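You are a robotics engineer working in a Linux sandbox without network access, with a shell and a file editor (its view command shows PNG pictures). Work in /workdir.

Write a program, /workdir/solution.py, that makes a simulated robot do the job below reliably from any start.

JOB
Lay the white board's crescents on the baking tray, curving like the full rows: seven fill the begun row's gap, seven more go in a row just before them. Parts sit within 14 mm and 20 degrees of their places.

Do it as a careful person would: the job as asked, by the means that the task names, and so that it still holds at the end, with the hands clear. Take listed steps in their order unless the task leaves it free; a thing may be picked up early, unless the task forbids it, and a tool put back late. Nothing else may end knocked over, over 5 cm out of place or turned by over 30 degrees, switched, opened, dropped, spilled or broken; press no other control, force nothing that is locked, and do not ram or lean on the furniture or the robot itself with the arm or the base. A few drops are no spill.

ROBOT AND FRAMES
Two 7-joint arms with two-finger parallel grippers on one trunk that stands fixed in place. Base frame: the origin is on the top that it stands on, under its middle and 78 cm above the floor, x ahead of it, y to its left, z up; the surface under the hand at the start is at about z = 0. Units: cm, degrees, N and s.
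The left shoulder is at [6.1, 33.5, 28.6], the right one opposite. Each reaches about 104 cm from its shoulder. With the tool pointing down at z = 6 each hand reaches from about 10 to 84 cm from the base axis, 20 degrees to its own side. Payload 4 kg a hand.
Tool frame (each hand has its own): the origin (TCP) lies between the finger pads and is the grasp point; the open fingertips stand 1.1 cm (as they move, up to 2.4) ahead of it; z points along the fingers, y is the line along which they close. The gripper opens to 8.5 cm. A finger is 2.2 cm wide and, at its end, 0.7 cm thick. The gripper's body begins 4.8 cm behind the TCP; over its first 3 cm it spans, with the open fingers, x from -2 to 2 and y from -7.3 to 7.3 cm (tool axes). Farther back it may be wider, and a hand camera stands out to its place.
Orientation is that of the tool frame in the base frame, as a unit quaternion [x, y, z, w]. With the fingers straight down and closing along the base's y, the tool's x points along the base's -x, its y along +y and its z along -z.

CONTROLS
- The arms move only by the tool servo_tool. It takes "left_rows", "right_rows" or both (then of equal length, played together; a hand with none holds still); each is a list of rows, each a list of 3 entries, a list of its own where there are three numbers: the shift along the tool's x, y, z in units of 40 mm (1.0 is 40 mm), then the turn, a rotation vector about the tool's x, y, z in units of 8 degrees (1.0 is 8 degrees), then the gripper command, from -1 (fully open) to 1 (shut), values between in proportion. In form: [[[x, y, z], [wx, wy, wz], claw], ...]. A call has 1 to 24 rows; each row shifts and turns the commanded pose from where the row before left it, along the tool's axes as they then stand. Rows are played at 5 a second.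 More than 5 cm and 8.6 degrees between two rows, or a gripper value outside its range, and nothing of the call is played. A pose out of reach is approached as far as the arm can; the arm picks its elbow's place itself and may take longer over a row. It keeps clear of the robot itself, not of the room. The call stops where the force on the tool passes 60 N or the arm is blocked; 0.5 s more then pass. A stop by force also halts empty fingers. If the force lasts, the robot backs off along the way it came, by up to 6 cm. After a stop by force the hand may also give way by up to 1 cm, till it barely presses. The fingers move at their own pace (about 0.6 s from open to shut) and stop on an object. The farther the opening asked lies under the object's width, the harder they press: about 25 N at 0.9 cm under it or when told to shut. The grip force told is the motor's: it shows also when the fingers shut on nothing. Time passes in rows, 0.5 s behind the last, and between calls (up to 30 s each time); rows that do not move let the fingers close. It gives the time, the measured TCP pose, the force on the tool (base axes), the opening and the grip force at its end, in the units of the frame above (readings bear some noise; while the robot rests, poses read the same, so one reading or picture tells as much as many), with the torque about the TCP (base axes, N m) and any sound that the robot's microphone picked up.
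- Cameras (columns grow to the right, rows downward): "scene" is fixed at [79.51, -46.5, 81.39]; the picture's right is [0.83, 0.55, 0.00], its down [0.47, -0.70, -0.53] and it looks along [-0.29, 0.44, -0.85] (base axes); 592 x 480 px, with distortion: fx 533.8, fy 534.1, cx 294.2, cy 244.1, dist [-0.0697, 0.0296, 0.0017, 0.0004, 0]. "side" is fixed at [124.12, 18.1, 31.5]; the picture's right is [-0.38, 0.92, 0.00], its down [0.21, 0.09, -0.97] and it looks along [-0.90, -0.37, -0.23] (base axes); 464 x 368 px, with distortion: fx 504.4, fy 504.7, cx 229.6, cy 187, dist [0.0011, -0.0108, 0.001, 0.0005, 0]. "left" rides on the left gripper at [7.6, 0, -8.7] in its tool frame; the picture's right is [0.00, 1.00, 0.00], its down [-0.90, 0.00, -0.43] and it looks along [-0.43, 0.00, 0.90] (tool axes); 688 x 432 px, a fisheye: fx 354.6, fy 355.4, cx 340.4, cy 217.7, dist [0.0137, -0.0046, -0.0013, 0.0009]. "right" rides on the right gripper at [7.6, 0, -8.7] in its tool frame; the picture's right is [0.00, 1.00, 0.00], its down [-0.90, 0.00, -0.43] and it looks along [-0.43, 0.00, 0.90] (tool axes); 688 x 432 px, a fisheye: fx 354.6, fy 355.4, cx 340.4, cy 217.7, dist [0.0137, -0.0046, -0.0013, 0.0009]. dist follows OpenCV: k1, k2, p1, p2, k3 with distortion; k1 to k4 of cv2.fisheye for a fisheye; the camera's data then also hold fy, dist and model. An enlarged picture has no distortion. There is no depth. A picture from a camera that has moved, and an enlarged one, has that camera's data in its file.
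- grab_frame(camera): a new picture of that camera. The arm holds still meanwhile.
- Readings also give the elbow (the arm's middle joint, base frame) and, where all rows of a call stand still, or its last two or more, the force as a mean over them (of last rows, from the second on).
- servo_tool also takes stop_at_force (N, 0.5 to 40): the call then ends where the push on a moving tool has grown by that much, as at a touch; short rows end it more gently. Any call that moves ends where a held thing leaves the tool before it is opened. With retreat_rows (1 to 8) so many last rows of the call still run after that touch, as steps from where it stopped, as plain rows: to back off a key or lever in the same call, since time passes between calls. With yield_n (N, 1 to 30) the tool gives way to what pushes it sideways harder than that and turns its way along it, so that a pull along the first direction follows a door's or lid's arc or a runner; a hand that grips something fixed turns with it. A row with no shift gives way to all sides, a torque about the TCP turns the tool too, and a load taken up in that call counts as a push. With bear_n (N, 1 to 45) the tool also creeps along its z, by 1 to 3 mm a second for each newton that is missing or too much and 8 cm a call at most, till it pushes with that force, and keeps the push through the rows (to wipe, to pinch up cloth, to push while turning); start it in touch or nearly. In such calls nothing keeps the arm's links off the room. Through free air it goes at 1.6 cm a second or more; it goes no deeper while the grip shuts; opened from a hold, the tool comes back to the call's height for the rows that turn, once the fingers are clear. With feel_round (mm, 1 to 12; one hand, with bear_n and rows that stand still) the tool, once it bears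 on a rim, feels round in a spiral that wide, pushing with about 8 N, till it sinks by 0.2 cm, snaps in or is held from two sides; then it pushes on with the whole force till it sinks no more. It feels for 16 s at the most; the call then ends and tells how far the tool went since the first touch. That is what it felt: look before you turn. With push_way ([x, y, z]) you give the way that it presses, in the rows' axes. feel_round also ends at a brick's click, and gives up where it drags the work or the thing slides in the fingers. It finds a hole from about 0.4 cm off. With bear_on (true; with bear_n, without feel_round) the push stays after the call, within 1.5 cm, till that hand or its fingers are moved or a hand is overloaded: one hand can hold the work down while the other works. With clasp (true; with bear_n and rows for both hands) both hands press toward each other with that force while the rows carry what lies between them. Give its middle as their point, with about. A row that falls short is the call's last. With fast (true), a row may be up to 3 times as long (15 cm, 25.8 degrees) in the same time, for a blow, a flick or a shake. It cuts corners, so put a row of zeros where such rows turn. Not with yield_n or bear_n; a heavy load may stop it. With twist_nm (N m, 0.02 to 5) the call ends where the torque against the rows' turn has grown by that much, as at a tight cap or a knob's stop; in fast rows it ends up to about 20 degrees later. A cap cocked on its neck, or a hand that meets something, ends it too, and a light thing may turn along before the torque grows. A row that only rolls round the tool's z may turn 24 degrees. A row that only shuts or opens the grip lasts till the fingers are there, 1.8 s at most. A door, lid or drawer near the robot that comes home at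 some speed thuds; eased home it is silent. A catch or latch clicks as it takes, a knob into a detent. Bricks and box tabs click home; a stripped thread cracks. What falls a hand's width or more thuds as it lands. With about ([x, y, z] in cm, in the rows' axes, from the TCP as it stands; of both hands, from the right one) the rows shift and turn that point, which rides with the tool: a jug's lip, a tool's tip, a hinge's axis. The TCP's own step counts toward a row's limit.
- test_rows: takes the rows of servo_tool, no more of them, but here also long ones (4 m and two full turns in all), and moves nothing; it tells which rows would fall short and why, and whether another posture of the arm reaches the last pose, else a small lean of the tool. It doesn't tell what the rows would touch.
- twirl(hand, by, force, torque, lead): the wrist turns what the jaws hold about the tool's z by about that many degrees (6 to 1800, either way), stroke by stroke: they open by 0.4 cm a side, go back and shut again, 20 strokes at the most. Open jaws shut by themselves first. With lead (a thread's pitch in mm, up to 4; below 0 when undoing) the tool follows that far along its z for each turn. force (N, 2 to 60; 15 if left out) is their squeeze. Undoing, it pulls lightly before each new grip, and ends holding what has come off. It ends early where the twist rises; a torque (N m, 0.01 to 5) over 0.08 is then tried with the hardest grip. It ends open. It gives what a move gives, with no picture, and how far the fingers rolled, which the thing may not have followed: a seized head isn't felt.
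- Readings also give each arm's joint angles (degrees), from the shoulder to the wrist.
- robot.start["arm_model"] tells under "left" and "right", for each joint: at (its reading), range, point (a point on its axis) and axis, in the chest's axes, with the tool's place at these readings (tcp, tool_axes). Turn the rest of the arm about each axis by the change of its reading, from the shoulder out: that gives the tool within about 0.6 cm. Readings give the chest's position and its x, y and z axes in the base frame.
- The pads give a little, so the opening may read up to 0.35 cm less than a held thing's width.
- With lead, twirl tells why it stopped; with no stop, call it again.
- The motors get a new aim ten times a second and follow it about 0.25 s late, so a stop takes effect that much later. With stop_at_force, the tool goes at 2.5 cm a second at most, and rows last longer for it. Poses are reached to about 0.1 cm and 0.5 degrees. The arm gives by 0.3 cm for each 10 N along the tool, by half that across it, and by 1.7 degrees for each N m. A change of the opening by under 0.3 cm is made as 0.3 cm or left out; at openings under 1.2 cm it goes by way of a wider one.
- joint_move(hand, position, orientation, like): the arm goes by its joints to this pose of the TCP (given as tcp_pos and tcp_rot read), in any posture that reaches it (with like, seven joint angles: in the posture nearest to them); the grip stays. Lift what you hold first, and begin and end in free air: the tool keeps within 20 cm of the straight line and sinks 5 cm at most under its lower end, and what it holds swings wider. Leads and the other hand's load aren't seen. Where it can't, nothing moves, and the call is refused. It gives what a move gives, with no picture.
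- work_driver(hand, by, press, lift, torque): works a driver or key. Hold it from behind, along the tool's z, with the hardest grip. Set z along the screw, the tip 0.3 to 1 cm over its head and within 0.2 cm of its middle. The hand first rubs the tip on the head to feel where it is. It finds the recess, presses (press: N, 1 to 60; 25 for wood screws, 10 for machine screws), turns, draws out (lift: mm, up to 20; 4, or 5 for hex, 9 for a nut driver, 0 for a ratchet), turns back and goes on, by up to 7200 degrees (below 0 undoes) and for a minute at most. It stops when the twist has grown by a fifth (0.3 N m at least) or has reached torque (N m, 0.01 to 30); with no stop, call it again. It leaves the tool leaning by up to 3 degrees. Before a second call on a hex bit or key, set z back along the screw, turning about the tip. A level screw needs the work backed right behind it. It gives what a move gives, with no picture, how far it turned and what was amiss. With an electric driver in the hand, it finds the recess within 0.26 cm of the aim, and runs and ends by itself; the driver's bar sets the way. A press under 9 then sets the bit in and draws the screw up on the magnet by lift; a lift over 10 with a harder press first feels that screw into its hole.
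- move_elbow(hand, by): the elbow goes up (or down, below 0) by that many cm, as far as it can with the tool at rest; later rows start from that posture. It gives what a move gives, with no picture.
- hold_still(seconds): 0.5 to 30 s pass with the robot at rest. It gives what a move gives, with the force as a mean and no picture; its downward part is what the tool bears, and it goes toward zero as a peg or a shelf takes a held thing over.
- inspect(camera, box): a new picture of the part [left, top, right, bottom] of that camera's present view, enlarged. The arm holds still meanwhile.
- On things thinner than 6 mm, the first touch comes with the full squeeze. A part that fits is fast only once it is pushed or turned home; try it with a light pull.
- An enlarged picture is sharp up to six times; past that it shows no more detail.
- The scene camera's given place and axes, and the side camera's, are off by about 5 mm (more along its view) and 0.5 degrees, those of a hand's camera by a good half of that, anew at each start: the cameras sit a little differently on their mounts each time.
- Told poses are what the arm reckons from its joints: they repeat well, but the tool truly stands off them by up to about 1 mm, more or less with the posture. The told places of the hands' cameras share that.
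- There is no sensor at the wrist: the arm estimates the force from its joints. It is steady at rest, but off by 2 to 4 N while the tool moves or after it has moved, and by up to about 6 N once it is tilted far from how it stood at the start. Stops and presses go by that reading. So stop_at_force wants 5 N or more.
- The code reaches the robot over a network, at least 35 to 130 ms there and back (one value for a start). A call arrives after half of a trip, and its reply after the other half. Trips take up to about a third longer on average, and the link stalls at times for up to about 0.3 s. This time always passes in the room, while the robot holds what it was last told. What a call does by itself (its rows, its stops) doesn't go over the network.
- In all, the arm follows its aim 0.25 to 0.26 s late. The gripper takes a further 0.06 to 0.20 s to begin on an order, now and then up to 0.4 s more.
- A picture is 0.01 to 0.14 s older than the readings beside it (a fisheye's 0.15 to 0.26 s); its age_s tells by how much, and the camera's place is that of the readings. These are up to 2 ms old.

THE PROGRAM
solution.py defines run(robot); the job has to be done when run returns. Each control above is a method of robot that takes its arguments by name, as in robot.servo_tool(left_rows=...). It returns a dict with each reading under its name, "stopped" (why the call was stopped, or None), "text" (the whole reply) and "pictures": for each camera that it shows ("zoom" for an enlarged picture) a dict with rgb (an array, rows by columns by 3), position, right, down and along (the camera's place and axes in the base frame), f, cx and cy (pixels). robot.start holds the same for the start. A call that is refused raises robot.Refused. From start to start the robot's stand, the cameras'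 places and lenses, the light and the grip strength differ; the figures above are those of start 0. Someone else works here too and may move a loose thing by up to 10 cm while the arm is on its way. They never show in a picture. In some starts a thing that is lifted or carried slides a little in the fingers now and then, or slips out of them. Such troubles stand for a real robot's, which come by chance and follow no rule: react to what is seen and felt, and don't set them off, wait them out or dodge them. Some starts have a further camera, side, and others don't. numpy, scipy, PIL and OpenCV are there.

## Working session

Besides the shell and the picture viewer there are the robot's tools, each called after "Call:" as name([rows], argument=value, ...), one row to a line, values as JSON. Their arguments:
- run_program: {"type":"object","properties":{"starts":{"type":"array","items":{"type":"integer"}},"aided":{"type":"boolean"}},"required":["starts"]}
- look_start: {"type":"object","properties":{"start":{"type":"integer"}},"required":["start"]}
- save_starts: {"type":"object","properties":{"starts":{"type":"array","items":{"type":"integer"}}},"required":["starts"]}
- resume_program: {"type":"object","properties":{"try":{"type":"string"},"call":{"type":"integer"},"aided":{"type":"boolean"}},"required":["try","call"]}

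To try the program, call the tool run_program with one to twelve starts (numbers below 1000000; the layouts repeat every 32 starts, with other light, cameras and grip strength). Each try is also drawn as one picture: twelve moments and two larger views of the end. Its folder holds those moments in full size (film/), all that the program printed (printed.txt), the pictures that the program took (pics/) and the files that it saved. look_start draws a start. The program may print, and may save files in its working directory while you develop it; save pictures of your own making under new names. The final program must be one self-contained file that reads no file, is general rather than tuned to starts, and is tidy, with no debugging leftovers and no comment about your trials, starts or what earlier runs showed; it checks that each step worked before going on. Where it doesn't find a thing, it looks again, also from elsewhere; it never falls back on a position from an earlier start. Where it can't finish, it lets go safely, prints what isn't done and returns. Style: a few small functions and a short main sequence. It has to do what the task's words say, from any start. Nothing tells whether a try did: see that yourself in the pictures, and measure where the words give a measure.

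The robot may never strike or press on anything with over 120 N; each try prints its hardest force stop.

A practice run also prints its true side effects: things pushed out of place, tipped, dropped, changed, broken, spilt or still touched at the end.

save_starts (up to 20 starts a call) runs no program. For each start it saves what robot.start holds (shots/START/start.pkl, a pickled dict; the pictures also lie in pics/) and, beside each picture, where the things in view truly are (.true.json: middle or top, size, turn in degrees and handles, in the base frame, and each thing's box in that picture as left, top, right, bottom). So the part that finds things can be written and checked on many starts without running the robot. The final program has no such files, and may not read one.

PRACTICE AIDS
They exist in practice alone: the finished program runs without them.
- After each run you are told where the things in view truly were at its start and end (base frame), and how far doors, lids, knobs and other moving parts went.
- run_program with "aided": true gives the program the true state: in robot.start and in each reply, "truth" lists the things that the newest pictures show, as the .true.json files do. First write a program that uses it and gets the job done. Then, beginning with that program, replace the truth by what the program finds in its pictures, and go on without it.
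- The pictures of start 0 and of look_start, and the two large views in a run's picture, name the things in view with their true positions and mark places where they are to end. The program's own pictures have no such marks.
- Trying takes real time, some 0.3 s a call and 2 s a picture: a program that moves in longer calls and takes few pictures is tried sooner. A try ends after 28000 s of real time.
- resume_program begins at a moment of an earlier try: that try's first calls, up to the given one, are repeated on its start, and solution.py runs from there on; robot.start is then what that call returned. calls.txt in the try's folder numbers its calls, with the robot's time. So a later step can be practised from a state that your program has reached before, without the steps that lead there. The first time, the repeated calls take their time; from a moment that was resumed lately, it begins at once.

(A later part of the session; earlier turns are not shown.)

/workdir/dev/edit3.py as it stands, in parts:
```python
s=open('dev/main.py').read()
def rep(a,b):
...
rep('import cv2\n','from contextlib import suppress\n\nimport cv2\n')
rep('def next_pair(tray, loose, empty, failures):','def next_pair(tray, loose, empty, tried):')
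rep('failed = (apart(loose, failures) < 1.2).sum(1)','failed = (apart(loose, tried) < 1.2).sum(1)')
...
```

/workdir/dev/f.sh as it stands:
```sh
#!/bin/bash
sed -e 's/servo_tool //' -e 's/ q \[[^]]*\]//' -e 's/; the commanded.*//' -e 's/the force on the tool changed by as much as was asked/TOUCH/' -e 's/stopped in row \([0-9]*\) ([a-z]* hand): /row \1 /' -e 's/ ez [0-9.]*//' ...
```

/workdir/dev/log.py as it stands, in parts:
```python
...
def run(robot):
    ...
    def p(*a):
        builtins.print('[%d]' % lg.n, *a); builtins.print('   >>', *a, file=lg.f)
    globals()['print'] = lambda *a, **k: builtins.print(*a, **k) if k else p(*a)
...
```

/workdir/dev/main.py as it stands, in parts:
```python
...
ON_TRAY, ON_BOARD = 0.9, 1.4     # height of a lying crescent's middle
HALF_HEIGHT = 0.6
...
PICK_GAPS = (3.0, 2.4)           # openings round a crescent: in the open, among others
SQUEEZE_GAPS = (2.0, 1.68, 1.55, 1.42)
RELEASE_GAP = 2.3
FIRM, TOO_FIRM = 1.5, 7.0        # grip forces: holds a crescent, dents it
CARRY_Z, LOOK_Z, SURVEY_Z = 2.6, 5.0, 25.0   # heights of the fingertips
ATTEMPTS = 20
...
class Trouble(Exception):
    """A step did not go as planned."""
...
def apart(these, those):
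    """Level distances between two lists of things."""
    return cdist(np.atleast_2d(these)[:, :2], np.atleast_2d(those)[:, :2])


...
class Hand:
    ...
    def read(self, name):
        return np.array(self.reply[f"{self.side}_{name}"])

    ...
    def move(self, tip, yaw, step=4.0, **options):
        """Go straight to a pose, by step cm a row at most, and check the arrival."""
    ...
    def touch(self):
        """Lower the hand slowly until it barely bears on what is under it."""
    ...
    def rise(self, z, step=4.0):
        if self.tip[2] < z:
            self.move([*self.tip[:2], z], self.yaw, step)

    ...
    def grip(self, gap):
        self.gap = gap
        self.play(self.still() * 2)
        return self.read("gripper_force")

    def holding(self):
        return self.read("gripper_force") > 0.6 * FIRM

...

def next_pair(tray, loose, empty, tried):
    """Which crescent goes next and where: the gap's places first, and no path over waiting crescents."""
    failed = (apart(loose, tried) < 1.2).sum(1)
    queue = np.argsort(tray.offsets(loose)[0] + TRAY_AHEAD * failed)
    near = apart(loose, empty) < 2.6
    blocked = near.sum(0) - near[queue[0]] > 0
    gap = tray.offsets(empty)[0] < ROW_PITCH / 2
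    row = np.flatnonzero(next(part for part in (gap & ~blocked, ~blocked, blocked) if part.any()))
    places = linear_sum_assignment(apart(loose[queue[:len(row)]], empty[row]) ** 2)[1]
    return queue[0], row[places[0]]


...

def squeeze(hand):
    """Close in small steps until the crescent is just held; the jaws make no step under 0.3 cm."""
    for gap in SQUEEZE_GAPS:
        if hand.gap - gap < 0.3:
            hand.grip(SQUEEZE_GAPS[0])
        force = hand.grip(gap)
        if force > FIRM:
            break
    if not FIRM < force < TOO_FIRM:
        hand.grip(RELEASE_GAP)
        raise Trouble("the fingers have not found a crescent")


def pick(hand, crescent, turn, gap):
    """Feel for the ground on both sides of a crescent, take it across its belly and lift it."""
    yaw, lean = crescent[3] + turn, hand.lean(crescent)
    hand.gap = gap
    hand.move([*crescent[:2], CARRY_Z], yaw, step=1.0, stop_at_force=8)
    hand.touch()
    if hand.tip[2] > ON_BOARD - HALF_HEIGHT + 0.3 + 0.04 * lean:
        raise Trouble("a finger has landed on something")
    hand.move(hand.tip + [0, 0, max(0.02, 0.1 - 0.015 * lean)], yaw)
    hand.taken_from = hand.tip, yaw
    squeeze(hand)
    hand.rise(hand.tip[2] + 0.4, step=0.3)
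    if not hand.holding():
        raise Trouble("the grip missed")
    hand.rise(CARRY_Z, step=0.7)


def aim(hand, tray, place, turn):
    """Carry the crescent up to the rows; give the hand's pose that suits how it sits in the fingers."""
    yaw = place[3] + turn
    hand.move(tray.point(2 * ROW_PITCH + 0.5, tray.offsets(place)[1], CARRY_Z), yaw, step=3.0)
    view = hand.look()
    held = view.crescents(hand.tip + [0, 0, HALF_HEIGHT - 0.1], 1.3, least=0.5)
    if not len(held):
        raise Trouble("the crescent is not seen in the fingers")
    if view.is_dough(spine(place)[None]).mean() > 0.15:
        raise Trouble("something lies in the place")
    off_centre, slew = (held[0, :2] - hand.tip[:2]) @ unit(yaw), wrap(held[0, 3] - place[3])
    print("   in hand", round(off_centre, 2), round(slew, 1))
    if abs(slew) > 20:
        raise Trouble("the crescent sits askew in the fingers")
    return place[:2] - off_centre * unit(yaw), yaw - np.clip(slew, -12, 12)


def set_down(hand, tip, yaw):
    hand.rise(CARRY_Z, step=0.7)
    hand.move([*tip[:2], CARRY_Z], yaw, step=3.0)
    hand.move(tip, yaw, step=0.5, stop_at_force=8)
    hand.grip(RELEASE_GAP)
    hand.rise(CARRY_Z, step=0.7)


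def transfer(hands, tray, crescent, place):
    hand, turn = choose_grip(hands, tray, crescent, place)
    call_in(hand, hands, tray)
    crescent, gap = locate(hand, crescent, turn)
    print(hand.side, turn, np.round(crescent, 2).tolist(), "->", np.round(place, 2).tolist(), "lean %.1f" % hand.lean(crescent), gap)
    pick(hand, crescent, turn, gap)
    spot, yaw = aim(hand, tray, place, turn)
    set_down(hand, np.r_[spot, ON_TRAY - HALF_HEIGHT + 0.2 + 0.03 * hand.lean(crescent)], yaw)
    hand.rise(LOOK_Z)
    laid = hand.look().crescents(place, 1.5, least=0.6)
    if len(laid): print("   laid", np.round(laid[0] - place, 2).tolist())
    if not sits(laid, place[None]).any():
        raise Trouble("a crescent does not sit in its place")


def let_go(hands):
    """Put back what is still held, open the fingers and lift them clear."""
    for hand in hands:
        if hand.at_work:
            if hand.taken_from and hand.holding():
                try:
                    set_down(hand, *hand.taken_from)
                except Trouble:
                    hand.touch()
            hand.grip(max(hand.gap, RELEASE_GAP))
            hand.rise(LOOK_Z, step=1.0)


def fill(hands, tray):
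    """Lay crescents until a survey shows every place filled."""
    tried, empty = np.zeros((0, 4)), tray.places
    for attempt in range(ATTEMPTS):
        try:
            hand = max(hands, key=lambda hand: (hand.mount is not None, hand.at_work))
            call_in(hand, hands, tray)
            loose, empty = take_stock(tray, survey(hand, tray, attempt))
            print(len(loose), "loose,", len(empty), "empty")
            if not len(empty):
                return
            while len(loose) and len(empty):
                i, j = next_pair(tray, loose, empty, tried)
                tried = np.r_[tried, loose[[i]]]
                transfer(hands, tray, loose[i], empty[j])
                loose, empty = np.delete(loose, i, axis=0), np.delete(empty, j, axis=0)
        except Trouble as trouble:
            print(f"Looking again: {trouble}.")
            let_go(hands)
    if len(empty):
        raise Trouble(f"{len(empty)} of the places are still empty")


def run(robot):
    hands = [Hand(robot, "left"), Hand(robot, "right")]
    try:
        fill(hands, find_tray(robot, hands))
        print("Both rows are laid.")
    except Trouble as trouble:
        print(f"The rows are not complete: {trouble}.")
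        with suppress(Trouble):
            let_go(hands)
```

Call:
run_program(starts=[2,1,5], aided=true)

```text
start 2: the program ran to its end; ended at 229 s after 180 calls; force stops 0; side effects: none; picture: runs/014_start2/film.png
truly, at the start (base frame, cm): shaped crescent middle [58.8, -20.2, 1.4], turned 37.0 degrees; shaped crescent middle [58.5, -13.1, 1.4], turned 137.0 degrees; shaped crescent middle [58.7, -6.7, 1.4], turned 149.0 degrees; shaped crescent middle [58.7, 0.1, 1.4], turned 41.0 degrees; shaped crescent middle [59.1, 6.5, 1.4], turned 41.0 degrees; shaped crescent middle [63.9, -20.2, 1.4], turned 45.0 degrees; shaped crescent middle [64.0, -13.4, 1.4], turned 142.0 degrees; shaped crescent middle [64.0, -7.0, 1.4], turned 51.0 degrees; shaped crescent middle [64.3, -0.2, 1.4], turned 149.0 degrees; shaped crescent middle [64.5, 6.6, 1.4], turned 51.0 degrees; shaped crescent middle [69.5, -16.4, 1.4], turned 121.0 degrees; shaped crescent middle [69.8, -10.3, 1.4], turned 145.0 degrees; shaped crescent middle [69.5, -3.2, 1.4], turned 68.0 degrees; shaped crescent middle [69.9, 3.3, 1.4], turned 143.0 degrees; mixer speed slider middle [36.7, 17.5, 15.4], slid to 0.0 (shut 0.0, open 2.4); hand mixer middle [39.6, 17.8, 7.5], turned 93.0 degrees
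truly, at the end (base frame, cm): shaped crescent middle [58.7, -20.1, 1.4], turned 39.0 degrees; shaped crescent middle [58.6, -13.1, 1.4], turned 139.0 degrees; shaped crescent middle [58.7, -6.7, 1.4], turned 151.0 degrees; shaped crescent middle [58.7, 0.1, 1.4], turned 42.0 degrees; shaped crescent middle [59.3, 6.5, 1.4], turned 41.0 degrees; shaped crescent middle [63.9, -20.2, 1.4], turned 46.0 degrees; shaped crescent middle [64.1, -13.5, 1.4], turned 142.0 degrees; shaped crescent middle [64.0, -7.0, 1.4], turned 52.0 degrees; shaped crescent middle [64.2, -0.2, 1.4], turned 152.0 degrees; shaped crescent middle [64.3, 6.6, 1.4], turned 52.0 degrees; shaped crescent middle [69.5, -16.4, 1.4], turned 121.0 degrees; shaped crescent middle [69.8, -10.2, 1.4], turned 147.0 degrees; shaped crescent middle [69.5, -3.2, 1.4], turned 68.0 degrees; shaped crescent middle [69.9, 3.3, 1.4], turned 143.0 degrees; shaping board middle [64.2, -6.7, 0.6], turned 89.0 degrees; dough crescent middle [44.5, 8.9, 0.9]
truly, parts that move: mixer speed slider slides from 0 (shut) to 24 (open) mm: 0 at the start, 0 to 0 on the way, 0 at the end
A 1.98/0.1 h1.98/0.6 h1.98/0.2 ^1.98/0.3 [2.0] v1.98/0.3
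B 1.94/1.4 h1.94/1.2 h1.94/1.5 ^1.94/1.2 [2.0] v1.94/0.8
C 1.86/2.3 h1.86/1.9 h1.86/1.3 ^1.82/2.3 [2.0] v1.82/2.7
D 1.98/0.9 1.79/4.2 h1.79/4.5 h1.79/4.6 ^1.79/4.0 [2.0] v1.79/4.2
E 1.60/29.4 h1.79/0.0 h1.79/0.2 ^!1.79/0.3 [1.6]
A 1.94/0.0 h1.94/0.4 h1.94/1.1 ^1.94/1.3 [2.0] v1.94/0.7
B 1.98/0.4 h1.98/0.5 h1.98/0.9 ^1.98/1.2 [2.0] v1.98/1.0
C 1.82/2.9 h1.82/2.4 h1.82/2.9 ^1.82/2.4 [2.0] v1.82/3.5
D 2.01/0.2 1.75/5.0 h1.75/5.0 h1.75/4.8 ^1.75/5.3 [1.9] v1.75/4.8
E 1.75/11.7 h1.79/0.0 h1.79/0.0 ^!1.79/0.0 [1.4]
A 1.94/0.8 h1.94/1.4 h1.94/0.3 ^1.94/0.5 [2.0] v1.94/1.2
B 1.98/0.7 h1.98/0.4 h1.98/0.2 ^1.98/0.5 [2.1] v1.98/0.8
C 1.82/2.7 h1.82/2.3 h1.82/3.2 ^1.82/2.9 [2.0] v1.82/2.5

start 1: the program ran to its end; ended at 228 s after 169 calls; force stops 0; side effects: none; picture: runs/014_start1/film.png
truly, at the start (base frame, cm): shaped crescent middle [68.5, -35.7, 1.4], turned 38.0 degrees; shaped crescent middle [68.1, -28.6, 1.4], turned 139.0 degrees; shaped crescent middle [68.1, -22.3, 1.4], turned 150.0 degrees; shaped crescent middle [68.0, -15.4, 1.4], turned 42.0 degrees; shaped crescent middle [68.3, -9.0, 1.4], turned 42.0 degrees; shaped crescent middle [73.6, -35.6, 1.4], turned 46.0 degrees; shaped crescent middle [73.6, -28.8, 1.4], turned 143.0 degrees; shaped crescent middle [73.4, -22.4, 1.4], turned 52.0 degrees; shaped crescent middle [73.6, -15.6, 1.4], turned 150.0 degrees; shaped crescent middle [73.6, -8.8, 1.4], turned 52.0 degrees; shaped crescent middle [79.1, -31.7, 1.4], turned 122.0 degrees; shaped crescent middle [79.3, -25.6, 1.4], turned 146.0 degrees; shaped crescent middle [78.9, -18.5, 1.4], turned 69.0 degrees; shaped crescent middle [79.1, -11.9, 1.4], turned 144.0 degrees; mixer speed slider middle [45.7, 1.6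, 15.4], slid to 0.0 (shut 0.0, open 2.4); hand mixer middle [48.6, 1.9, 7.5], turned 95.0 degrees
truly, at the end (base frame, cm): shaped crescent middle [68.6, -35.6, 1.4], turned 38.0 degrees; shaped crescent middle [68.1, -28.6, 1.4], turned 140.0 degrees; shaped crescent middle [68.2, -22.2, 1.4], turned 150.0 degrees; shaped crescent middle [68.1, -15.4, 1.4], turned 43.0 degrees; shaped crescent middle [68.3, -9.0, 1.4], turned 43.0 degrees; shaped crescent middle [73.6, -35.6, 1.4], turned 46.0 degrees; shaped crescent middle [73.6, -28.7, 1.4], turned 144.0 degrees; shaped crescent middle [73.4, -22.4, 1.4], turned 52.0 degrees; shaped crescent middle [73.5, -15.6, 1.4], turned 150.0 degrees; shaped crescent middle [73.7, -8.7, 1.4], turned 54.0 degrees; shaped crescent middle [79.2, -31.6, 1.4], turned 124.0 degrees; shaped crescent middle [79.3, -25.6, 1.4], turned 146.0 degrees; shaped crescent middle [78.9, -18.5, 1.4], turned 69.0 degrees; shaped crescent middle [79.1, -11.9, 1.4], turned 144.0 degrees; shaping board middle [73.6, -22.1, 0.6], turned 91.0 degrees; dough crescent middle [53.6, -6.9, 0.9]
truly, parts that move: mixer speed slider slides from 0 (shut) to 24 (open) mm: 0 at the start, 0 to 0 on the way, 0 at the end
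A 2.00/0.5 h2.00/0.1 h2.00/0.2 ^2.00/0.4 [2.0] v2.00/0.5
B 1.92/1.6 h1.92/0.5 h1.92/0.5 ^1.92/1.0 [2.0] v1.92/0.9
C 1.88/2.2 h1.88/2.0 h1.88/1.6 ^1.88/1.9 [2.0] v1.88/1.7
D 1.96/0.3 1.81/3.3 h1.81/3.5 h1.81/3.8 ^1.81/3.8 [2.0] v1.81/3.8
E 1.88/2.2 h1.88/1.7 h1.88/1.4 ^1.88/1.9 [2.0] v1.88/1.9
A 1.96/0.6 h1.96/0.7 h1.96/0.1 ^1.96/0.5 [2.0] v1.96/0.7
B 1.92/1.2 h1.92/0.9 h1.92/1.4 ^1.92/1.2 [2.0] v1.92/0.8
C 1.88/2.2 h1.88/1.6 h1.88/1.8 ^1.88/2.2 [2.1] v1.88/1.7
D 1.96/0.5 1.81/3.8 h1.81/3.3 h1.81/4.0 ^1.81/3.9 [2.1] v1.81/3.7
E 1.88/2.1 h1.88/2.1 h1.88/1.8 ^1.88/2.0 [2.0] v1.88/1.5
A 1.92/1.1 h1.92/1.1 h1.92/0.7 ^1.92/0.7 [2.0] v1.92/0.9
B 1.68/15.2 h1.96/0.5 h1.96/0.2 ^!1.96/0.2 [1.6]

start 5: the program ran to its end; ended at 249 s after 194 calls; force stops 0; side effects: none; picture: runs/014_start5/film.png
truly, at the start (base frame, cm): shaped crescent middle [57.6, -31.0, 1.4], turned 36.0 degrees; shaped crescent middle [57.4, -24.0, 1.4], turned 136.0 degrees; shaped crescent middle [57.7, -17.6, 1.4], turned 148.0 degrees; shaped crescent middle [57.9, -10.8, 1.4], turned 40.0 degrees; shaped crescent middle [58.4, -4.4, 1.4], turned 40.0 degrees; shaped crescent middle [62.6, -31.2, 1.4], turned 44.0 degrees; shaped crescent middle [62.9, -24.3, 1.4], turned 141.0 degrees; shaped crescent middle [63.0, -18.0, 1.4], turned 50.0 degrees; shaped crescent middle [63.4, -11.2, 1.4], turned 148.0 degrees; shaped crescent middle [63.7, -4.3, 1.4], turned 50.0 degrees; shaped crescent middle [68.3, -27.5, 1.4], turned 120.0 degrees; shaped crescent middle [68.8, -21.4, 1.4], turned 144.0 degrees; shaped crescent middle [68.6, -14.3, 1.4], turned 67.0 degrees; shaped crescent middle [69.1, -7.7, 1.4], turned 142.0 degrees; dough crescent middle [45.2, -36.3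, 0.8]; mixer speed slider middle [36.2, 7.1, 15.4], slid to 0.0 (shut 0.0, open 2.4)
truly, at the end (base frame, cm): shaped crescent middle [57.5, -31.0, 1.4], turned 35.0 degrees; shaped crescent middle [57.4, -24.0, 1.4], turned 137.0 degrees; shaped crescent middle [57.6, -17.6, 1.4], turned 148.0 degrees; shaped crescent middle [57.8, -10.7, 1.4], turned 40.0 degrees; shaped crescent middle [58.4, -4.4, 1.4], turned 40.0 degrees; shaped crescent middle [62.6, -31.1, 1.4], turned 45.0 degrees; shaped crescent middle [62.8, -24.3, 1.4], turned 143.0 degrees; shaped crescent middle [63.0, -18.0, 1.4], turned 51.0 degrees; shaped crescent middle [63.4, -11.2, 1.4], turned 148.0 degrees; shaped crescent middle [63.7, -4.3, 1.4], turned 50.0 degrees; shaped crescent middle [68.4, -27.5, 1.4], turned 119.0 degrees; shaped crescent middle [68.8, -21.4, 1.4], turned 144.0 degrees; shaped crescent middle [68.5, -14.2, 1.4], turned 68.0 degrees; shaped crescent middle [69.1, -7.7, 1.4], turned 142.0 degrees; shaping board middle [63.2, -17.7, 0.6], turned 88.0 degrees; dough crescent middle [43.8, -1.7, 0.9]
truly, parts that move: mixer speed slider slides from 0 (shut) to 24 (open) mm: 0 at the start, 0 to 0 on the way, 0 at the end
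A 2.00/0.4 h2.00/0.0 h2.00/0.1 ^2.00/0.8 [2.0] v2.00/0.0
B 1.93/1.1 h1.93/0.9 h1.93/0.4 ^1.93/0.7 [2.0] v1.93/1.1
C 1.80/3.4 h1.80/2.9 h1.80/3.3 ^1.80/3.3 [2.0] v1.80/3.3
D 2.00/0.2 1.75/4.0 h1.75/4.0 h1.75/4.2 ^1.75/4.0 [2.0] v1.75/3.7
E 1.80/3.0 h1.80/3.2 h1.80/2.7 ^1.80/4.0 [2.0] v1.80/3.2
A 2.00/0.2 h2.00/0.4 h2.00/0.9 ^2.00/0.8 [2.0] v2.00/0.4
B 1.93/1.2 h1.93/0.9 h1.93/1.2 ^1.93/1.1 [2.0] v1.93/0.5
C 1.80/8.1 h1.85/1.2 h1.85/1.1 ^!1.85/0.8 [1.6]
D 1.95/0.3 1.80/3.5 h1.75/3.2 h1.75/2.8 ^1.75/4.0 [2.0] v1.75/3.6
E 1.80/3.7 h1.80/3.1 h1.80/3.3 ^1.80/2.9 [1.9] v1.80/3.2
A 2.00/0.2 h2.00/0.3 h2.00/0.5 ^2.00/0.0 [2.0] v2.00/0.4
B 1.93/0.8 h1.93/0.9 h1.93/0.1 ^1.93/1.0 [1.9] v1.93/0.8
C 1.73/16.4 h1.80/0.3 h1.80/0.8 ^!1.80/0.2 [1.6]
D 2.00/0.1 1.75/3.7 h1.80/4.6 h1.80/3.7 ^1.80/4.1 [2.0] v1.80/3.6
```

```bash
cd /workdir && cat > dev/edit4.py <<'E'
s=open('dev/main.py').read()
def rep(a,b):
    global s
    assert s.count(a)==1,(s.count(a),a)
    s=s.replace(a,b)
rep('''SQUEEZE_GAPS = (2.0, 1.68, 1.55, 1.42)
RELEASE_GAP = 2.3
FIRM, TOO_FIRM = 1.5, 7.0        # grip forces: holds a crescent, dents it
''','''PINCH_GAP, RELEASE_GAP = 1.93, 2.3
JAW_STEP = 0.305                 # the least change that the jaws make
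HOLDS, DENTS = 1.0, 7.0          # grip forces
''')
rep('> 0.6 * FIRM','> HOLDS')
rep(s[s.index('def squeeze'):s.index('def aim(')],'''def pick(hand, crescent, turn, gap, pinch):
    """Feel for the ground on both sides of a crescent, pinch it across its belly and lift it.

    The jaws press hard when they meet a thing well over the opening asked, so they first close
    to a bare touch, and tighten only once the crescent has come up with them.
    """
    yaw, lean = crescent[3] + turn, hand.lean(crescent)
    hand.gap = gap
    hand.move([*crescent[:2], CARRY_Z], yaw, step=1.0, stop_at_force=8)
    hand.touch()
    if hand.tip[2] > ON_BOARD - HALF_HEIGHT + 0.25 + 0.04 * lean:
        raise Trouble("a finger has landed on something")
    hand.gap = RELEASE_GAP
    hand.move(hand.tip + [0, 0, max(0, 0.12 - 0.02 * lean)], yaw)
    if hand.grip(pinch) > DENTS:
        raise Trouble("the fingers press too hard")
    hand.taken_from = hand.tip, yaw
    hand.rise(hand.tip[2] + 1.1, step=0.4)
    if hand.grip(pinch - JAW_STEP) < HOLDS:
        raise Trouble("the grip missed")
    hand.rise(CARRY_Z)


''')
rep('''    hand.grip(RELEASE_GAP)
    hand.rise(CARRY_Z, step=0.7)
''','''    hand.grip(RELEASE_GAP)
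    hand.taken_from = None
    hand.rise(CARRY_Z, step=0.7)
''')
rep('def transfer(hands, tray, crescent, place):\n','def transfer(hands, tray, crescent, place, failures):\n    """Lay one crescent; one that has been missed before is pinched a little narrower."""\n')
rep('pick(hand, crescent, turn, gap)\n','pick(hand, crescent, turn, gap, PINCH_GAP - 0.06 * min(failures, 6))\n')
rep('''            if hand.taken_from and hand.holding():
                try:
                    set_down(hand, *hand.taken_from)
                except Trouble:
                    hand.touch()
            hand.grip(max(hand.gap, RELEASE_GAP))
''','''            with suppress(Trouble):
                if hand.holding():
                    set_down(hand, *hand.taken_from)
            if hand.holding():
                hand.touch()
            hand.grip(max(hand.gap, RELEASE_GAP))
            hand.taken_from = None
''')
rep('return self.read("gripper_force") > HOLDS','return self.taken_from is not None and self.read("gripper_force") > HOLDS')
rep('def next_pair(tray, loose, empty, tried):','def next_pair(tray, loose, empty, failures):')
rep('''    failed = (apart(loose, tried) < 1.2).sum(1)
''','')
rep('TRAY_AHEAD * failed','TRAY_AHEAD * failures')
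rep('''                i, j = next_pair(tray, loose, empty, tried)
''','''                failures = (apart(loose, tried) < 1.2).sum(1)
                i, j = next_pair(tray, loose, empty, failures)
''')
rep('transfer(hands, tray, loose[i], empty[j])','transfer(hands, tray, loose[i], empty[j], failures[i])')
open('dev/main.py','w').write(s)
s=open('dev/log.py').read()
s=s.replace("builtins.print('[%d]' % lg.n, *a); builtins.print('   >>', *a, file=lg.f)","""builtins.print('   >>', *a, file=lg.f); lg.f.flush()
        if str(a[0]).startswith(('Look', 'The', 'Both', 'mount')): builtins.print('[%d]' % lg.n, *a)""")
open('dev/log.py','w').write(s)
E
python3 dev/edit4.py && cat dev/main.py dev/log.py > solution.py && python3 -c "import solution"
```

```text
(no output)
```

Call:
run_program(starts=[21,4,15,2], aided=true)

```text
start 21: the program ran to its end; ended at 511 s after 313 calls; force stops 0; side effects: shaped broken; shaped broken; shaped broken; shaped broken; shaped broken; shaped broken; picture: runs/015_start21/film.png
truly, at the start (base frame, cm): shaped crescent middle [70.3, -7.1, 1.4], turned 79.0 degrees; shaped crescent middle [65.4, -2.0, 1.4], turned 179.0 degrees; shaped crescent middle [61.2, 2.8, 1.4], turned -169.0 degrees; shaped crescent middle [56.7, 7.9, 1.4], turned 83.0 degrees; shaped crescent middle [52.7, 12.9, 1.4], turned 83.0 degrees; shaped crescent middle [74.1, -3.7, 1.4], turned 86.0 degrees; shaped crescent middle [69.6, 1.4, 1.4], turned -176.0 degrees; shaped crescent middle [65.4, 6.2, 1.4], turned 93.0 degrees; shaped crescent middle [61.0, 11.4, 1.4], turned -169.0 degrees; shaped crescent middle [56.6, 16.6, 1.4], turned 93.0 degrees; shaped crescent middle [75.7, 2.9, 1.4], turned 163.0 degrees; shaped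 crescent middle [71.9, 7.6, 1.4], turned -173.0 degrees; shaped crescent middle [66.9, 12.7, 1.4], turned 110.0 degrees; shaped crescent middle [62.8, 17.8, 1.4], turned -175.0 degrees; dough crescent middle [53.6, -25.1, 0.9]; dough crescent middle [56.2, -22.7, 0.9]
truly, at the end (base frame, cm): shaped crescent middle [70.3, -7.4, 1.4], turned 78.0 degrees; shaped crescent middle [65.8, -2.2, 1.4], turned 179.0 degrees; shaped crescent middle [62.3, 3.1, 1.4], turned -178.0 degrees; shaped crescent middle [57.0, 7.2, 1.4], turned 82.0 degrees; shaped crescent middle [52.8, 12.5, 1.4], turned 88.0 degrees; shaped crescent middle [74.6, -3.9, 1.4], turned 86.0 degrees; shaped crescent middle [70.0, 1.4, 1.4], turned -176.0 degrees; shaped crescent middle [65.8, 5.4, 1.4], turned 96.0 degrees; shaped crescent middle [61.6, 11.5, 1.4], turned -168.0 degrees; shaped crescent middle [56.9, 15.8, 1.4], turned 95.0 degrees; shaped crescent middle [75.6, 2.6, 1.4], turned 145.0 degrees; shaped crescent middle [71.8, 7.2, 1.4], turned 171.0 degrees; shaped crescent middle [67.4, 12.5, 1.4], turned 115.0 degrees; shaped crescent middle [63.9, 18.0, 1.4], turned -165.0 degrees; shaping board middle [65.5, 6.4, 0.6], turned 131.0 degrees; square-cornered baking tray middle [52.0, -7.2, 1.5], turned 134.0 degrees
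truly, parts that move: mixer speed slider slides from 0 (shut) to 24 (open) mm: 0 at the start, 0 to 0 on the way, 0 at the end
[11] mount [ 0.16  0.03 -0.14] [ 0.08 -0.46  0.85]
[27] Looking again: stopped in row 2 (right hand): the held thing left the tool; the commanded pose is now the measured one.
[41] Looking again: stopped in row 2 (right hand): the held thing left the tool; the commanded pose is now the measured one.
[55] Looking again: stopped in row 2 (right hand): the held thing left the tool; the commanded pose is now the measured one.
[72] Looking again: stopped in row 2 (right hand): the held thing left the tool; the commanded pose is now the measured one.
[86] Looking again: stopped in row 2 (right hand): the held thing left the tool; the commanded pose is now the measured one.
[100] Looking again: stopped in row 2 (right hand): the held thing left the tool; the commanded pose is now the measured one.
[116] mount [-0.06 -0.01 -0.19] [-0.24  0.06  0.03]
[124] Looking again: stopped in row 2 (left hand): the held thing left the tool; the commanded pose is now the measured one.
[138] Looking again: stopped in row 2 (left hand): the held thing left the tool; the commanded pose is now the measured one.
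[152] Looking again: stopped in row 2 (left hand): the held thing left the tool; the commanded pose is now the measured one.
[166] Looking again: stopped in row 2 (left hand): the held thing left the tool; the commanded pose is now the measured one.
[180] Looking again: stopped in row 2 (left hand): the held thing left the tool; the commanded pose is now the measured one.
[194] Looking again: the grip missed.
[208] Looking again: stopped in row 2 (left hand): the held thing left the tool; the commanded pose is now the measured one.
[222] Looking again: stopped in row 2 (left hand): the held thing left the tool; the commanded pose is now the measured one.
[236] Looking again: the grip missed.
[252] Looking again: the grip missed.
[266] Looking again: the grip missed.
[282] Looking again: the grip missed.
[296] Looking again: the grip missed.
[310] Looking again: the grip missed.
[312] The rows are not complete: 14 of the places are still empty.

start 4: the program ran to its end; ended at 551 s after 357 calls; force stops 0; side effects: shaped broken; shaped broken; shaped broken; shaped broken; shaped broken; shaped broken; picture: runs/015_start4/film.png
truly, at the start (base frame, cm): shaped crescent middle [65.3, -28.4, 1.4], turned 36.0 degrees; shaped crescent middle [65.2, -21.4, 1.4], turned 136.0 degrees; shaped crescent middle [65.5, -15.0, 1.4], turned 148.0 degrees; shaped crescent middle [65.7, -8.2, 1.4], turned 40.0 degrees; shaped crescent middle [66.1, -1.8, 1.4], turned 40.0 degrees; shaped crescent middle [70.4, -28.6, 1.4], turned 44.0 degrees; shaped crescent middle [70.7, -21.7, 1.4], turned 141.0 degrees; shaped crescent middle [70.8, -15.4, 1.4], turned 50.0 degrees; shaped crescent middle [71.2, -8.6, 1.4], turned 148.0 degrees; shaped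 crescent middle [71.5, -1.7, 1.4], turned 50.0 degrees; shaped crescent middle [76.1, -24.9, 1.4], turned 120.0 degrees; shaped crescent middle [76.6, -18.8, 1.4], turned 144.0 degrees; shaped crescent middle [76.4, -11.7, 1.4], turned 67.0 degrees; shaped crescent middle [76.9, -5.1, 1.4], turned 142.0 degrees; mixer speed slider middle [44.0, 9.6, 15.4], slid to 0.0 (shut 0.0, open 2.4); hand mixer middle [46.9, 9.9, 7.5], turned 92.0 degrees
truly, at the end (base frame, cm): shaped crescent middle [65.4, -28.8, 1.4], turned 37.0 degrees; shaped crescent middle [65.5, -21.2, 1.4], turned 138.0 degrees; shaped crescent middle [51.2, -14.9, 0.9], turned 85.0 degrees; shaped crescent middle [51.7, -12.4, 0.9], turned 126.0 degrees; shaped crescent middle [51.3, -7.1, 0.9], turned 86.0 degrees; shaped crescent middle [51.1, -26.4, 0.9], turned 85.0 degrees; shaped crescent middle [71.4, -21.7, 1.4], turned 145.0 degrees; shaped crescent middle [70.9, -15.2, 1.4], turned 61.0 degrees; shaped crescent middle [71.1, -9.0, 1.4], turned 159.0 degrees; shaped crescent middle [71.2, -2.1, 1.4], turned 55.0 degrees; shaped crescent middle [76.4, -25.5, 1.4], turned 129.0 degrees; shaped crescent middle [77.3, -18.9, 1.4], turned 150.0 degrees; shaped crescent middle [77.0, -12.0, 1.4], turned 80.0 degrees; shaped crescent middle [51.4, -2.8, 0.9], turned 84.0 degrees; shaping board middle [71.2, -15.1, 0.6], turned 88.0 degrees; dough crescent middle [56.4, -29.7, 0.9]
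truly, parts that move: mixer speed slider slides from 0 (shut) to 24 (open) mm: 0 at the start, 0 to 0 on the way, 0 at the end
[10] mount [0.08 0.02 0.34] [-0.27  0.72 -1.01]
[26] Looking again: the grip missed.
[40] Looking again: stopped in row 2 (right hand): the held thing left the tool; the commanded pose is now the measured one.
[55] Looking again: stopped in row 2 (right hand): the held thing left the tool; the commanded pose is now the measured one.
[69] Looking again: the grip missed.
[100] Looking again: stopped in row 2 (right hand): the held thing left the tool; the commanded pose is now the measured one.
[131] Looking again: stopped in row 2 (right hand): the held thing left the tool; the commanded pose is now the measured one.
[145] Looking again: stopped in row 2 (right hand): the held thing left the tool; the commanded pose is now the measured one.
[160] Looking again: stopped in row 2 (right hand): the held thing left the tool; the commanded pose is now the measured one.
[175] Looking again: stopped in row 2 (right hand): the held thing left the tool; the commanded pose is now the measured one.
[189] Looking again: the grip missed.
[203] Looking again: stopped in row 2 (right hand): the held thing left the tool; the commanded pose is now the measured one.
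[256] Looking again: stopped in row 1 (right hand): the held thing left the tool; the commanded pose is now the measured one.
[264] Looking again: there is no room for the fingers round a crescent.
[271] Looking again: there is no room for the fingers round a crescent.
[284] Looking again: the grip missed.
[298] Looking again: the grip missed.
[312] Looking again: the grip missed.
[326] Looking again: the grip missed.
[340] Looking again: the grip missed.
[354] Looking again: the grip missed.
[356] The rows are not complete: 10 of the places are still empty.

start 15: the program ran to its end; ended at 601 s after 352 calls; force stops 0; side effects: shaped broken; shaped broken; shaped broken; shaped broken; shaped broken; shaped broken; picture: runs/015_start15/film.png
truly, at the start (base frame, cm): shaped crescent middle [62.4, -22.4, 1.4], turned 33.0 degrees; shaped crescent middle [62.7, -15.3, 1.4], turned 133.0 degrees; shaped crescent middle [63.3, -9.0, 1.4], turned 145.0 degrees; shaped crescent middle [63.9, -2.2, 1.4], turned 37.0 degrees; shaped crescent middle [64.7, 4.2, 1.4], turned 37.0 degrees; shaped crescent middle [67.5, -22.8, 1.4], turned 40.0 degrees; shaped crescent middle [68.1, -16.0, 1.4], turned 138.0 degrees; shaped crescent middle [68.6, -9.7, 1.4], turned 47.0 degrees; shaped crescent middle [69.4, -2.9, 1.4], turned 144.0 degrees; shaped crescent middle [70.1, 3.9, 1.4], turned 47.0 degrees; shaped crescent middle [73.4, -19.4, 1.4], turned 116.0 degrees; shaped crescent middle [74.1, -13.4, 1.4], turned 141.0 degrees; shaped crescent middle [74.4, -6.3, 1.4], turned 63.0 degrees; shaped crescent middle [75.2, 0.2, 1.4], turned 139.0 degrees; mixer speed slider middle [43.2, 16.9, 15.4], slid to 0.0 (shut 0.0, open 2.4); dough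 crescent middle [44.1, -26.6, 0.8]
truly, at the end (base frame, cm): shaped crescent middle [62.5, -22.6, 1.4], turned 62.0 degrees; shaped crescent middle [63.2, -15.7, 1.4], turned 140.0 degrees; shaped crescent middle [64.2, -9.0, 1.4], turned 160.0 degrees; shaped crescent middle [63.9, -2.6, 1.4], turned 47.0 degrees; shaped crescent middle [49.5, -0.3, 0.9], turned 83.0 degrees; shaped crescent middle [67.6, -23.2, 1.4], turned 41.0 degrees; shaped crescent middle [69.1, -16.3, 1.4], turned 151.0 degrees; shaped crescent middle [68.5, -10.3, 1.4], turned 50.0 degrees; shaped crescent middle [69.7, -3.2, 1.4], turned 148.0 degrees; shaped crescent middle [70.2, 3.8, 1.4], turned 51.0 degrees; shaped crescent middle [73.4, -19.7, 1.4], turned 93.0 degrees; shaped crescent middle [74.8, -14.1, 1.4], turned 153.0 degrees; shaped crescent middle [49.1, -8.1, 0.9], turned 83.0 degrees; shaped crescent middle [75.1, 0.5, 1.4], turned 114.0 degrees; shaping board middle [69.1, -9.4, 0.6], turned 85.0 degrees; dough crescent middle [53.3, -23.2, 0.9]
truly, parts that move: mixer speed slider slides from 0 (shut) to 24 (open) mm: 0 at the start, 0 to 0 on the way, 0 at the end
[11] mount [-0.4   0.34  0.56] [-0.07  1.41 -1.99]
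[27] Looking again: stopped in row 2 (right hand): the held thing left the tool; the commanded pose is now the measured one.
[41] Looking again: stopped in row 2 (right hand): the held thing left the tool; the commanded pose is now the measured one.
[55] Looking again: stopped in row 2 (right hand): the held thing left the tool; the commanded pose is now the measured one.
[69] Looking again: stopped in row 2 (right hand): the held thing left the tool; the commanded pose is now the measured one.
[85] mount [ 0.02  0.23 -0.03] [-0.45  0.26 -0.4 ]
[113] Looking again: stopped in row 2 (right hand): the held thing left the tool; the commanded pose is now the measured one.
[127] Looking again: stopped in row 2 (right hand): the held thing left the tool; the commanded pose is now the measured one.
[141] Looking again: stopped in row 2 (right hand): the held thing left the tool; the commanded pose is now the measured one.
[155] Looking again: stopped in row 2 (right hand): the held thing left the tool; the commanded pose is now the measured one.
[171] Looking again: stopped in row 2 (left hand): the held thing left the tool; the commanded pose is now the measured one.
[187] Looking again: stopped in row 2 (right hand): the held thing left the tool; the commanded pose is now the measured one.
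[201] Looking again: stopped in row 2 (right hand): the held thing left the tool; the commanded pose is now the measured one.
[235] Looking again: the grip missed.
[251] Looking again: the grip missed.
[265] Looking again: the grip missed.
[279] Looking again: the grip missed.
[293] Looking again: the grip missed.
[307] Looking again: the grip missed.
[321] Looking again: the grip missed.
[335] Looking again: the grip missed.
[349] Looking again: the grip missed.
[351] The rows are not complete: 12 of the places are still empty.

start 2: the program ran to its end; ended at 414 s after 286 calls; force stops 0; side effects: none; picture: runs/015_start2/film.png
truly, at the start (base frame, cm): shaped crescent middle [58.8, -20.2, 1.4], turned 37.0 degrees; shaped crescent middle [58.5, -13.1, 1.4], turned 137.0 degrees; shaped crescent middle [58.7, -6.7, 1.4], turned 149.0 degrees; shaped crescent middle [58.7, 0.1, 1.4], turned 41.0 degrees; shaped crescent middle [59.1, 6.5, 1.4], turned 41.0 degrees; shaped crescent middle [63.9, -20.2, 1.4], turned 45.0 degrees; shaped crescent middle [64.0, -13.4, 1.4], turned 142.0 degrees; shaped crescent middle [64.0, -7.0, 1.4], turned 51.0 degrees; shaped crescent middle [64.3, -0.2, 1.4], turned 149.0 degrees; shaped crescent middle [64.5, 6.6, 1.4], turned 51.0 degrees; shaped crescent middle [69.5, -16.4, 1.4], turned 121.0 degrees; shaped crescent middle [69.8, -10.3, 1.4], turned 145.0 degrees; shaped crescent middle [69.5, -3.2, 1.4], turned 68.0 degrees; shaped crescent middle [69.9, 3.3, 1.4], turned 143.0 degrees; mixer speed slider middle [36.7, 17.5, 15.4], slid to 0.0 (shut 0.0, open 2.4); hand mixer middle [39.6, 17.8, 7.5], turned 93.0 degrees
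truly, at the end (base frame, cm): shaped crescent middle [44.3, -14.5, 0.9], turned 87.0 degrees; shaped crescent middle [44.3, -6.6, 0.9], turned 86.0 degrees; shaped crescent middle [44.2, -2.8, 0.9], turned 86.0 degrees; shaped crescent middle [44.2, 1.0, 0.9], turned 83.0 degrees; shaped crescent middle [44.2, 4.9, 0.9], turned 87.0 degrees; shaped crescent middle [44.3, -18.3, 0.9], turned 86.0 degrees; shaped crescent middle [44.3, -10.4, 0.9], turned 86.0 degrees; shaped crescent middle [47.6, -10.6, 0.9], turned 85.0 degrees; shaped crescent middle [47.6, -2.8, 0.9], turned 85.0 degrees; shaped crescent middle [47.7, 4.9, 0.9], turned 86.0 degrees; shaped crescent middle [47.6, -18.2, 0.9], turned 87.0 degrees; shaped crescent middle [47.6, -14.5, 0.9], turned 87.0 degrees; shaped crescent middle [47.6, -6.7, 0.9], turned 86.0 degrees; shaped crescent middle [47.6, 1.1, 0.9], turned 86.0 degrees; mixer speed slider middle [36.7, 17.5, 15.4], slid to 0.0 (shut 0.0, open 2.4); dough crescent middle [44.5, 8.9, 0.9]
truly, parts that move: mixer speed slider slides from 0 (shut) to 24 (open) mm: 0 at the start, 0 to 0 on the way, 0 at the end
[11] mount [-0.12 -0.08  0.02] [0.16 0.46 0.02]
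[99] mount [ 0.08 -0.1  -0.22] [-0.04 -0.02  0.48]
[260] Looking again: a crescent is no longer where it was.
[286] Both rows are laid.
```

```bash
cd /workdir; sed -n '/^19 /,/^58 /p' runs/015_start21/log.txt | dev/f.sh; sed -n '/^18 /,/^100 /p' runs/015_start4/log.txt | dev/f.sh | grep -v 'gap [23]\.[2-9]\|gap 3\.'
```

```text
   >> 14 loose, 14 empty
20 right 7 t 43.8 [56.79, 8.05, 7.36] F [0.0, 1.7, 0.1] gap 3.05 gf 0.0  
   >> right 90 [56.81, 7.85, 1.4, -2.53] -> [45.35, -0.5, 0.9, 41.58] lean 0.0 3.0
22 right 4 t 45.7 [56.85, 7.85, 4.92] F [0.0, -1.1, -0.9] gap 3.05 gf 0.1  
23 right 16 t 48.9 [56.84, 7.84, 3.14] F [-1.4, 0.2, 0.1] gap 3.05 gf 0.1 row 13 TOUCH
24 right 2 t 49.8 [56.81, 7.85, 3.22] F [-1.2, 0.9, -1.4] gap 2.32 gf 0.1  
25 right 2 t 50.8 [56.82, 7.85, 3.23] F [-1.1, 0.9, -1.3] gap 1.96 gf 0.9  
26 right 4 t 52.2 [56.78, 7.83, 4.36] F [0.7, 3.6, -2.4] gap 1.96 gf 0.4  
27 right 2 t 53.9 [56.78, 7.83, 4.33] F [0.6, 3.6, -2.5] gap 1.76 gf 0.2 row 2 the held thing left the tool
   >> Looking again: row 2 the held thing left the tool
28 right 2 t 55.4 [56.78, 7.83, 4.33] F [0.7, 3.6, -2.5] gap 2.35 gf 0.0  
29 right 5 t 57.2 [56.77, 7.82, 7.41] F [0.1, 1.1, -3.0] gap 2.35 gf 0.0  
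30 right 9 t 59.5 [66.68, -2.61, 27.41] F [1.7, -0.1, -0.4] gap 2.35 gf 0.0  
31 grab_frame right new truth: [(56.9, 7.3, 1.4, 82.0, 0)]
32 right 5 t 62.8 [56.17, 9.5, 27.34] F [-0.1, 0.1, -2.6] gap 2.35 gf 0.0  
   >> 14 loose, 14 empty
34 right 10 t 66.7 [65.34, -1.72, 7.42] F [-0.3, -0.2, -2.2] gap 3.05 gf 0.2  
   >> right 90 [65.37, -1.92, 1.4, 93.38] -> [50.48, -6.29, 0.9, 41.58] lean 0.0 3.0
36 right 4 t 68.6 [65.4, -1.98, 4.98] F [-1.3, 1.4, -0.8] gap 3.05 gf 0.0  
37 right 16 t 71.7 [65.41, -1.87, 3.13] F [0.3, 0.9, -0.7] gap 3.05 gf 0.1 row 13 TOUCH
38 right 2 t 72.7 [65.41, -1.88, 3.23] F [0.7, 0.2, -1.6] gap 2.35 gf 0.1  
39 right 2 t 73.8 [65.42, -1.87, 3.24] F [0.8, 0.4, -1.4] gap 1.96 gf 0.6  
40 right 4 t 75.2 [65.42, -1.89, 4.4] F [-1.0, 1.3, -0.2] gap 1.96 gf 0.5  
41 right 2 t 77.0 [65.42, -1.89, 4.37] F [-1.0, 1.3, -0.1] gap 1.68 gf 0.0 row 2 the held thing left the tool
   >> Looking again: row 2 the held thing left the tool
42 right 2 t 78.3 [65.42, -1.89, 4.36] F [-1.0, 1.3, -0.1] gap 2.27 gf 0.1  
43 right 4 t 79.7 [65.43, -1.89, 7.38] F [0.0, 3.6, -2.2] gap 2.27 gf 0.0  
44 right 8 t 82.0 [60.93, -7.71, 27.4] F [-0.7, 0.7, -1.5] gap 2.27 gf 0.2  
45 grab_frame right new truth: [(65.6, -2.1, 1.4, 179.0, 0), (65.4, 6.1, 1.4, 93.0, 0)]
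46 right 6 t 85.3 [50.28, 4.23, 27.38] F [-0.8, 0.1, -2.4] gap 2.27 gf 0.1  
   >> 14 loose, 14 empty
48 right 10 t 88.7 [61.25, 3.19, 7.34] F [-1.5, 1.2, -2.1] gap 2.97 gf 0.0  
   >> right 90 [61.21, 2.93, 1.4, 105.33] -> [47.91, -3.4, 0.9, 41.58] lean 0.0 3.0
50 right 4 t 90.5 [61.25, 2.95, 4.96] F [0.6, 0.1, -1.0] gap 2.97 gf 0.1  
51 right 16 t 93.7 [61.27, 3.0, 3.13] F [-0.4, 0.3, -0.9] gap 2.97 gf 0.1 row 13 TOUCH
52 right 2 t 94.6 [61.25, 3.0, 3.25] F [-0.4, 0.4, -1.4] gap 2.27 gf 0.0  
53 right 2 t 95.6 [61.25, 3.0, 3.25] F [-0.4, 0.5, -1.2] gap 1.96 gf 0.1  
54 right 4 t 97.0 [61.26, 2.91, 4.37] F [1.2, 0.1, -4.4] gap 1.96 gf 0.7  
55 right 2 t 98.5 [61.26, 2.91, 4.34] F [1.2, 0.1, -4.4] gap 1.85 gf 2.0 row 2 the held thing left the tool
   >> Looking again: row 2 the held thing left the tool
56 right 2 t 99.5 [61.2, 2.87, 4.96] F [-0.8, 0.1, -2.6] gap 1.6 gf 0.1  
57 right 2 t 100.4 [61.19, 2.87, 4.92] F [-0.8, 0.1, -2.7] gap 1.6 gf 0.0  
58 right 5 t 102.2 [61.23, 3.01, 3.57] F [0.6, 0.3, -0.8] gap 1.6 gf 0.1 row 5 TOUCH
   >> 14 loose, 14 empty
   >> right 90 [65.36, -21.3, 1.4, 52.33] -> [51.29, -18.68, 0.9, -0.51] lean 0.0 3.0
24 right 2 t 52.0 [65.4, -21.32, 3.26] F [-1.3, 0.9, 1.1] gap 2.0 gf 0.5  
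25 right 4 t 53.4 [65.39, -21.32, 4.41] F [-2.4, 2.3, -0.1] gap 2.0 gf 0.2  
26 right 2 t 55.1 [65.39, -21.32, 4.36] F [-2.4, 2.4, 0.0] gap 1.6 gf 0.1  
   >> Looking again: the grip missed.
30 grab_frame right new truth: [(65.4, -28.4, 1.4, 36.0, 0), (65.4, -21.2, 1.4, 136.0, 0), (66.2, -1.8, 1.4, 40.0, 0)]
   >> 14 loose, 14 empty
   >> right 90 [65.53, -14.9, 1.4, 63.57] -> [51.36, -10.96, 0.9, -0.51] lean 0.0 3.0
38 right 2 t 73.2 [65.51, -14.91, 3.27] F [-1.1, 0.9, 3.0] gap 1.93 gf 1.0  
39 right 4 t 74.6 [65.52, -14.94, 4.35] F [-1.5, 3.9, 1.1] gap 1.93 gf 0.5  
40 right 2 t 76.4 [65.52, -14.94, 4.35] F [-1.5, 3.9, 1.2] gap 1.68 gf 0.0 row 2 the held thing left the tool
   >> Looking again: row 2 the held thing left the tool
44 grab_frame right new truth: [(65.5, -15.2, 1.4, 143.0, 0)]
   >> 14 loose, 14 empty
   >> right 90 [65.41, -28.52, 1.4, 312.29] -> [51.22, -26.41, 0.9, -0.51] lean 0.0 3.0
52 right 2 t 95.4 [65.4, -28.5, 3.27] F [-2.0, 2.5, 0.8] gap 2.0 gf 0.5  
53 right 4 t 96.8 [65.42, -28.47, 4.35] F [-2.1, 0.0, 0.4] gap 1.95 gf 0.6  
54 right 2 t 98.5 [65.4, -28.55, 4.35] F [-1.4, -0.2, -0.3] gap 1.27 gf 25.7  
55 right 2 t 99.2 [65.44, -28.49, 4.94] F [-1.9, 1.2, -0.7] gap 1.68 gf 0.2 row 2 the held thing left the tool
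   >> Looking again: row 2 the held thing left the tool
59 grab_frame right new truth: [(65.3, -28.9, 1.4, 37.0, 0), (70.5, -28.6, 1.4, 44.0, 0), (70.8, -21.8, 1.4, 141.0, 0), (71.5, -1.8, 1.4, 50.0, 0), (76.2, -24.9, 1.4, 120
   >> 14 loose, 14 empty
   >> right 90 [65.78, -8.36, 1.4, 316.36] -> [51.36, -10.96, 0.9, -0.51] lean 0.0 3.0
67 right 2 t 116.9 [65.75, -8.38, 3.26] F [-0.1, 0.0, 1.3] gap 2.0 gf 0.7  
68 right 4 t 118.3 [65.74, -8.38, 4.39] F [-0.2, -0.5, -0.2] gap 2.0 gf 0.1  
69 right 2 t 120.0 [65.73, -8.36, 4.4] F [-0.5, 1.0, 0.6] gap 2.0 gf 0.1  
   >> Looking again: the grip missed.
73 grab_frame right new truth: [(65.3, -28.8, 1.4, 37.0, 0), (65.3, -8.7, 1.4, 39.0, 0), (70.7, -21.8, 1.4, 141.0, 0)]
   >> 14 loose, 14 empty
   >> right 90 [66.23, -2.01, 1.4, 315.88] -> [51.39, -7.09, 0.9, -0.51] lean 0.0 3.0
81 right 2 t 137.8 [66.21, -2.0, 3.25] F [-2.7, -0.4, 2.1] gap 1.95 gf 0.8  
82 right 4 t 139.2 [66.27, -2.03, 4.44] F [-2.3, -2.3, -1.5] gap 1.95 gf 0.4  
83 right 2 t 140.9 [66.26, -2.03, 4.42] F [-2.2, -2.5, -1.4] gap 1.75 gf 4.3  
84 right 2 t 141.9 [66.26, -2.03, 4.94] F [-1.1, -2.5, -0.5] gap 1.75 gf 4.1  
85 right 7 t 143.9 [58.33, -7.09, 4.94] F [0.1, -0.2, 0.1] gap 1.75 gf 4.5  
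86 grab_frame right new truth: [(58.2, -7.0, 3.1, 86.0, 0)]
   >>    in hand 0.03 -0.1
87 right 4 t 145.5 [51.34, -7.13, 5.06] F [-2.1, 2.3, 0.6] gap 1.75 gf 3.8  
88 right 6 t 147.3 [51.41, -7.12, 2.89] F [-3.7, 1.5, 2.3] gap 1.75 gf 4.0  
92 grab_frame right new truth: [(51.3, -7.1, 0.9, 86.0, 0)]
   >>    laid [0.03, -0.01, 0.0, 2.54]
   >> right 90 [70.95, -15.46, 1.4, 326.76] -> [51.33, -14.82, 0.9, -0.51] lean 0.0 3.0
98 right 2 t 160.5 [70.95, -15.5, 3.26] F [-3.3, 0.1, 2.5] gap 1.95 gf 0.8  
99 right 4 t 161.9 [70.99, -15.47, 4.39] F [-0.7, 0.6, 1.4] gap 1.95 gf 1.1  
100 right 2 t 163.8 [70.99, -15.48, 4.35] F [-0.7, 0.6, 1.4] gap 1.6 gf 0.1 row 2 the held thing left the tool
```

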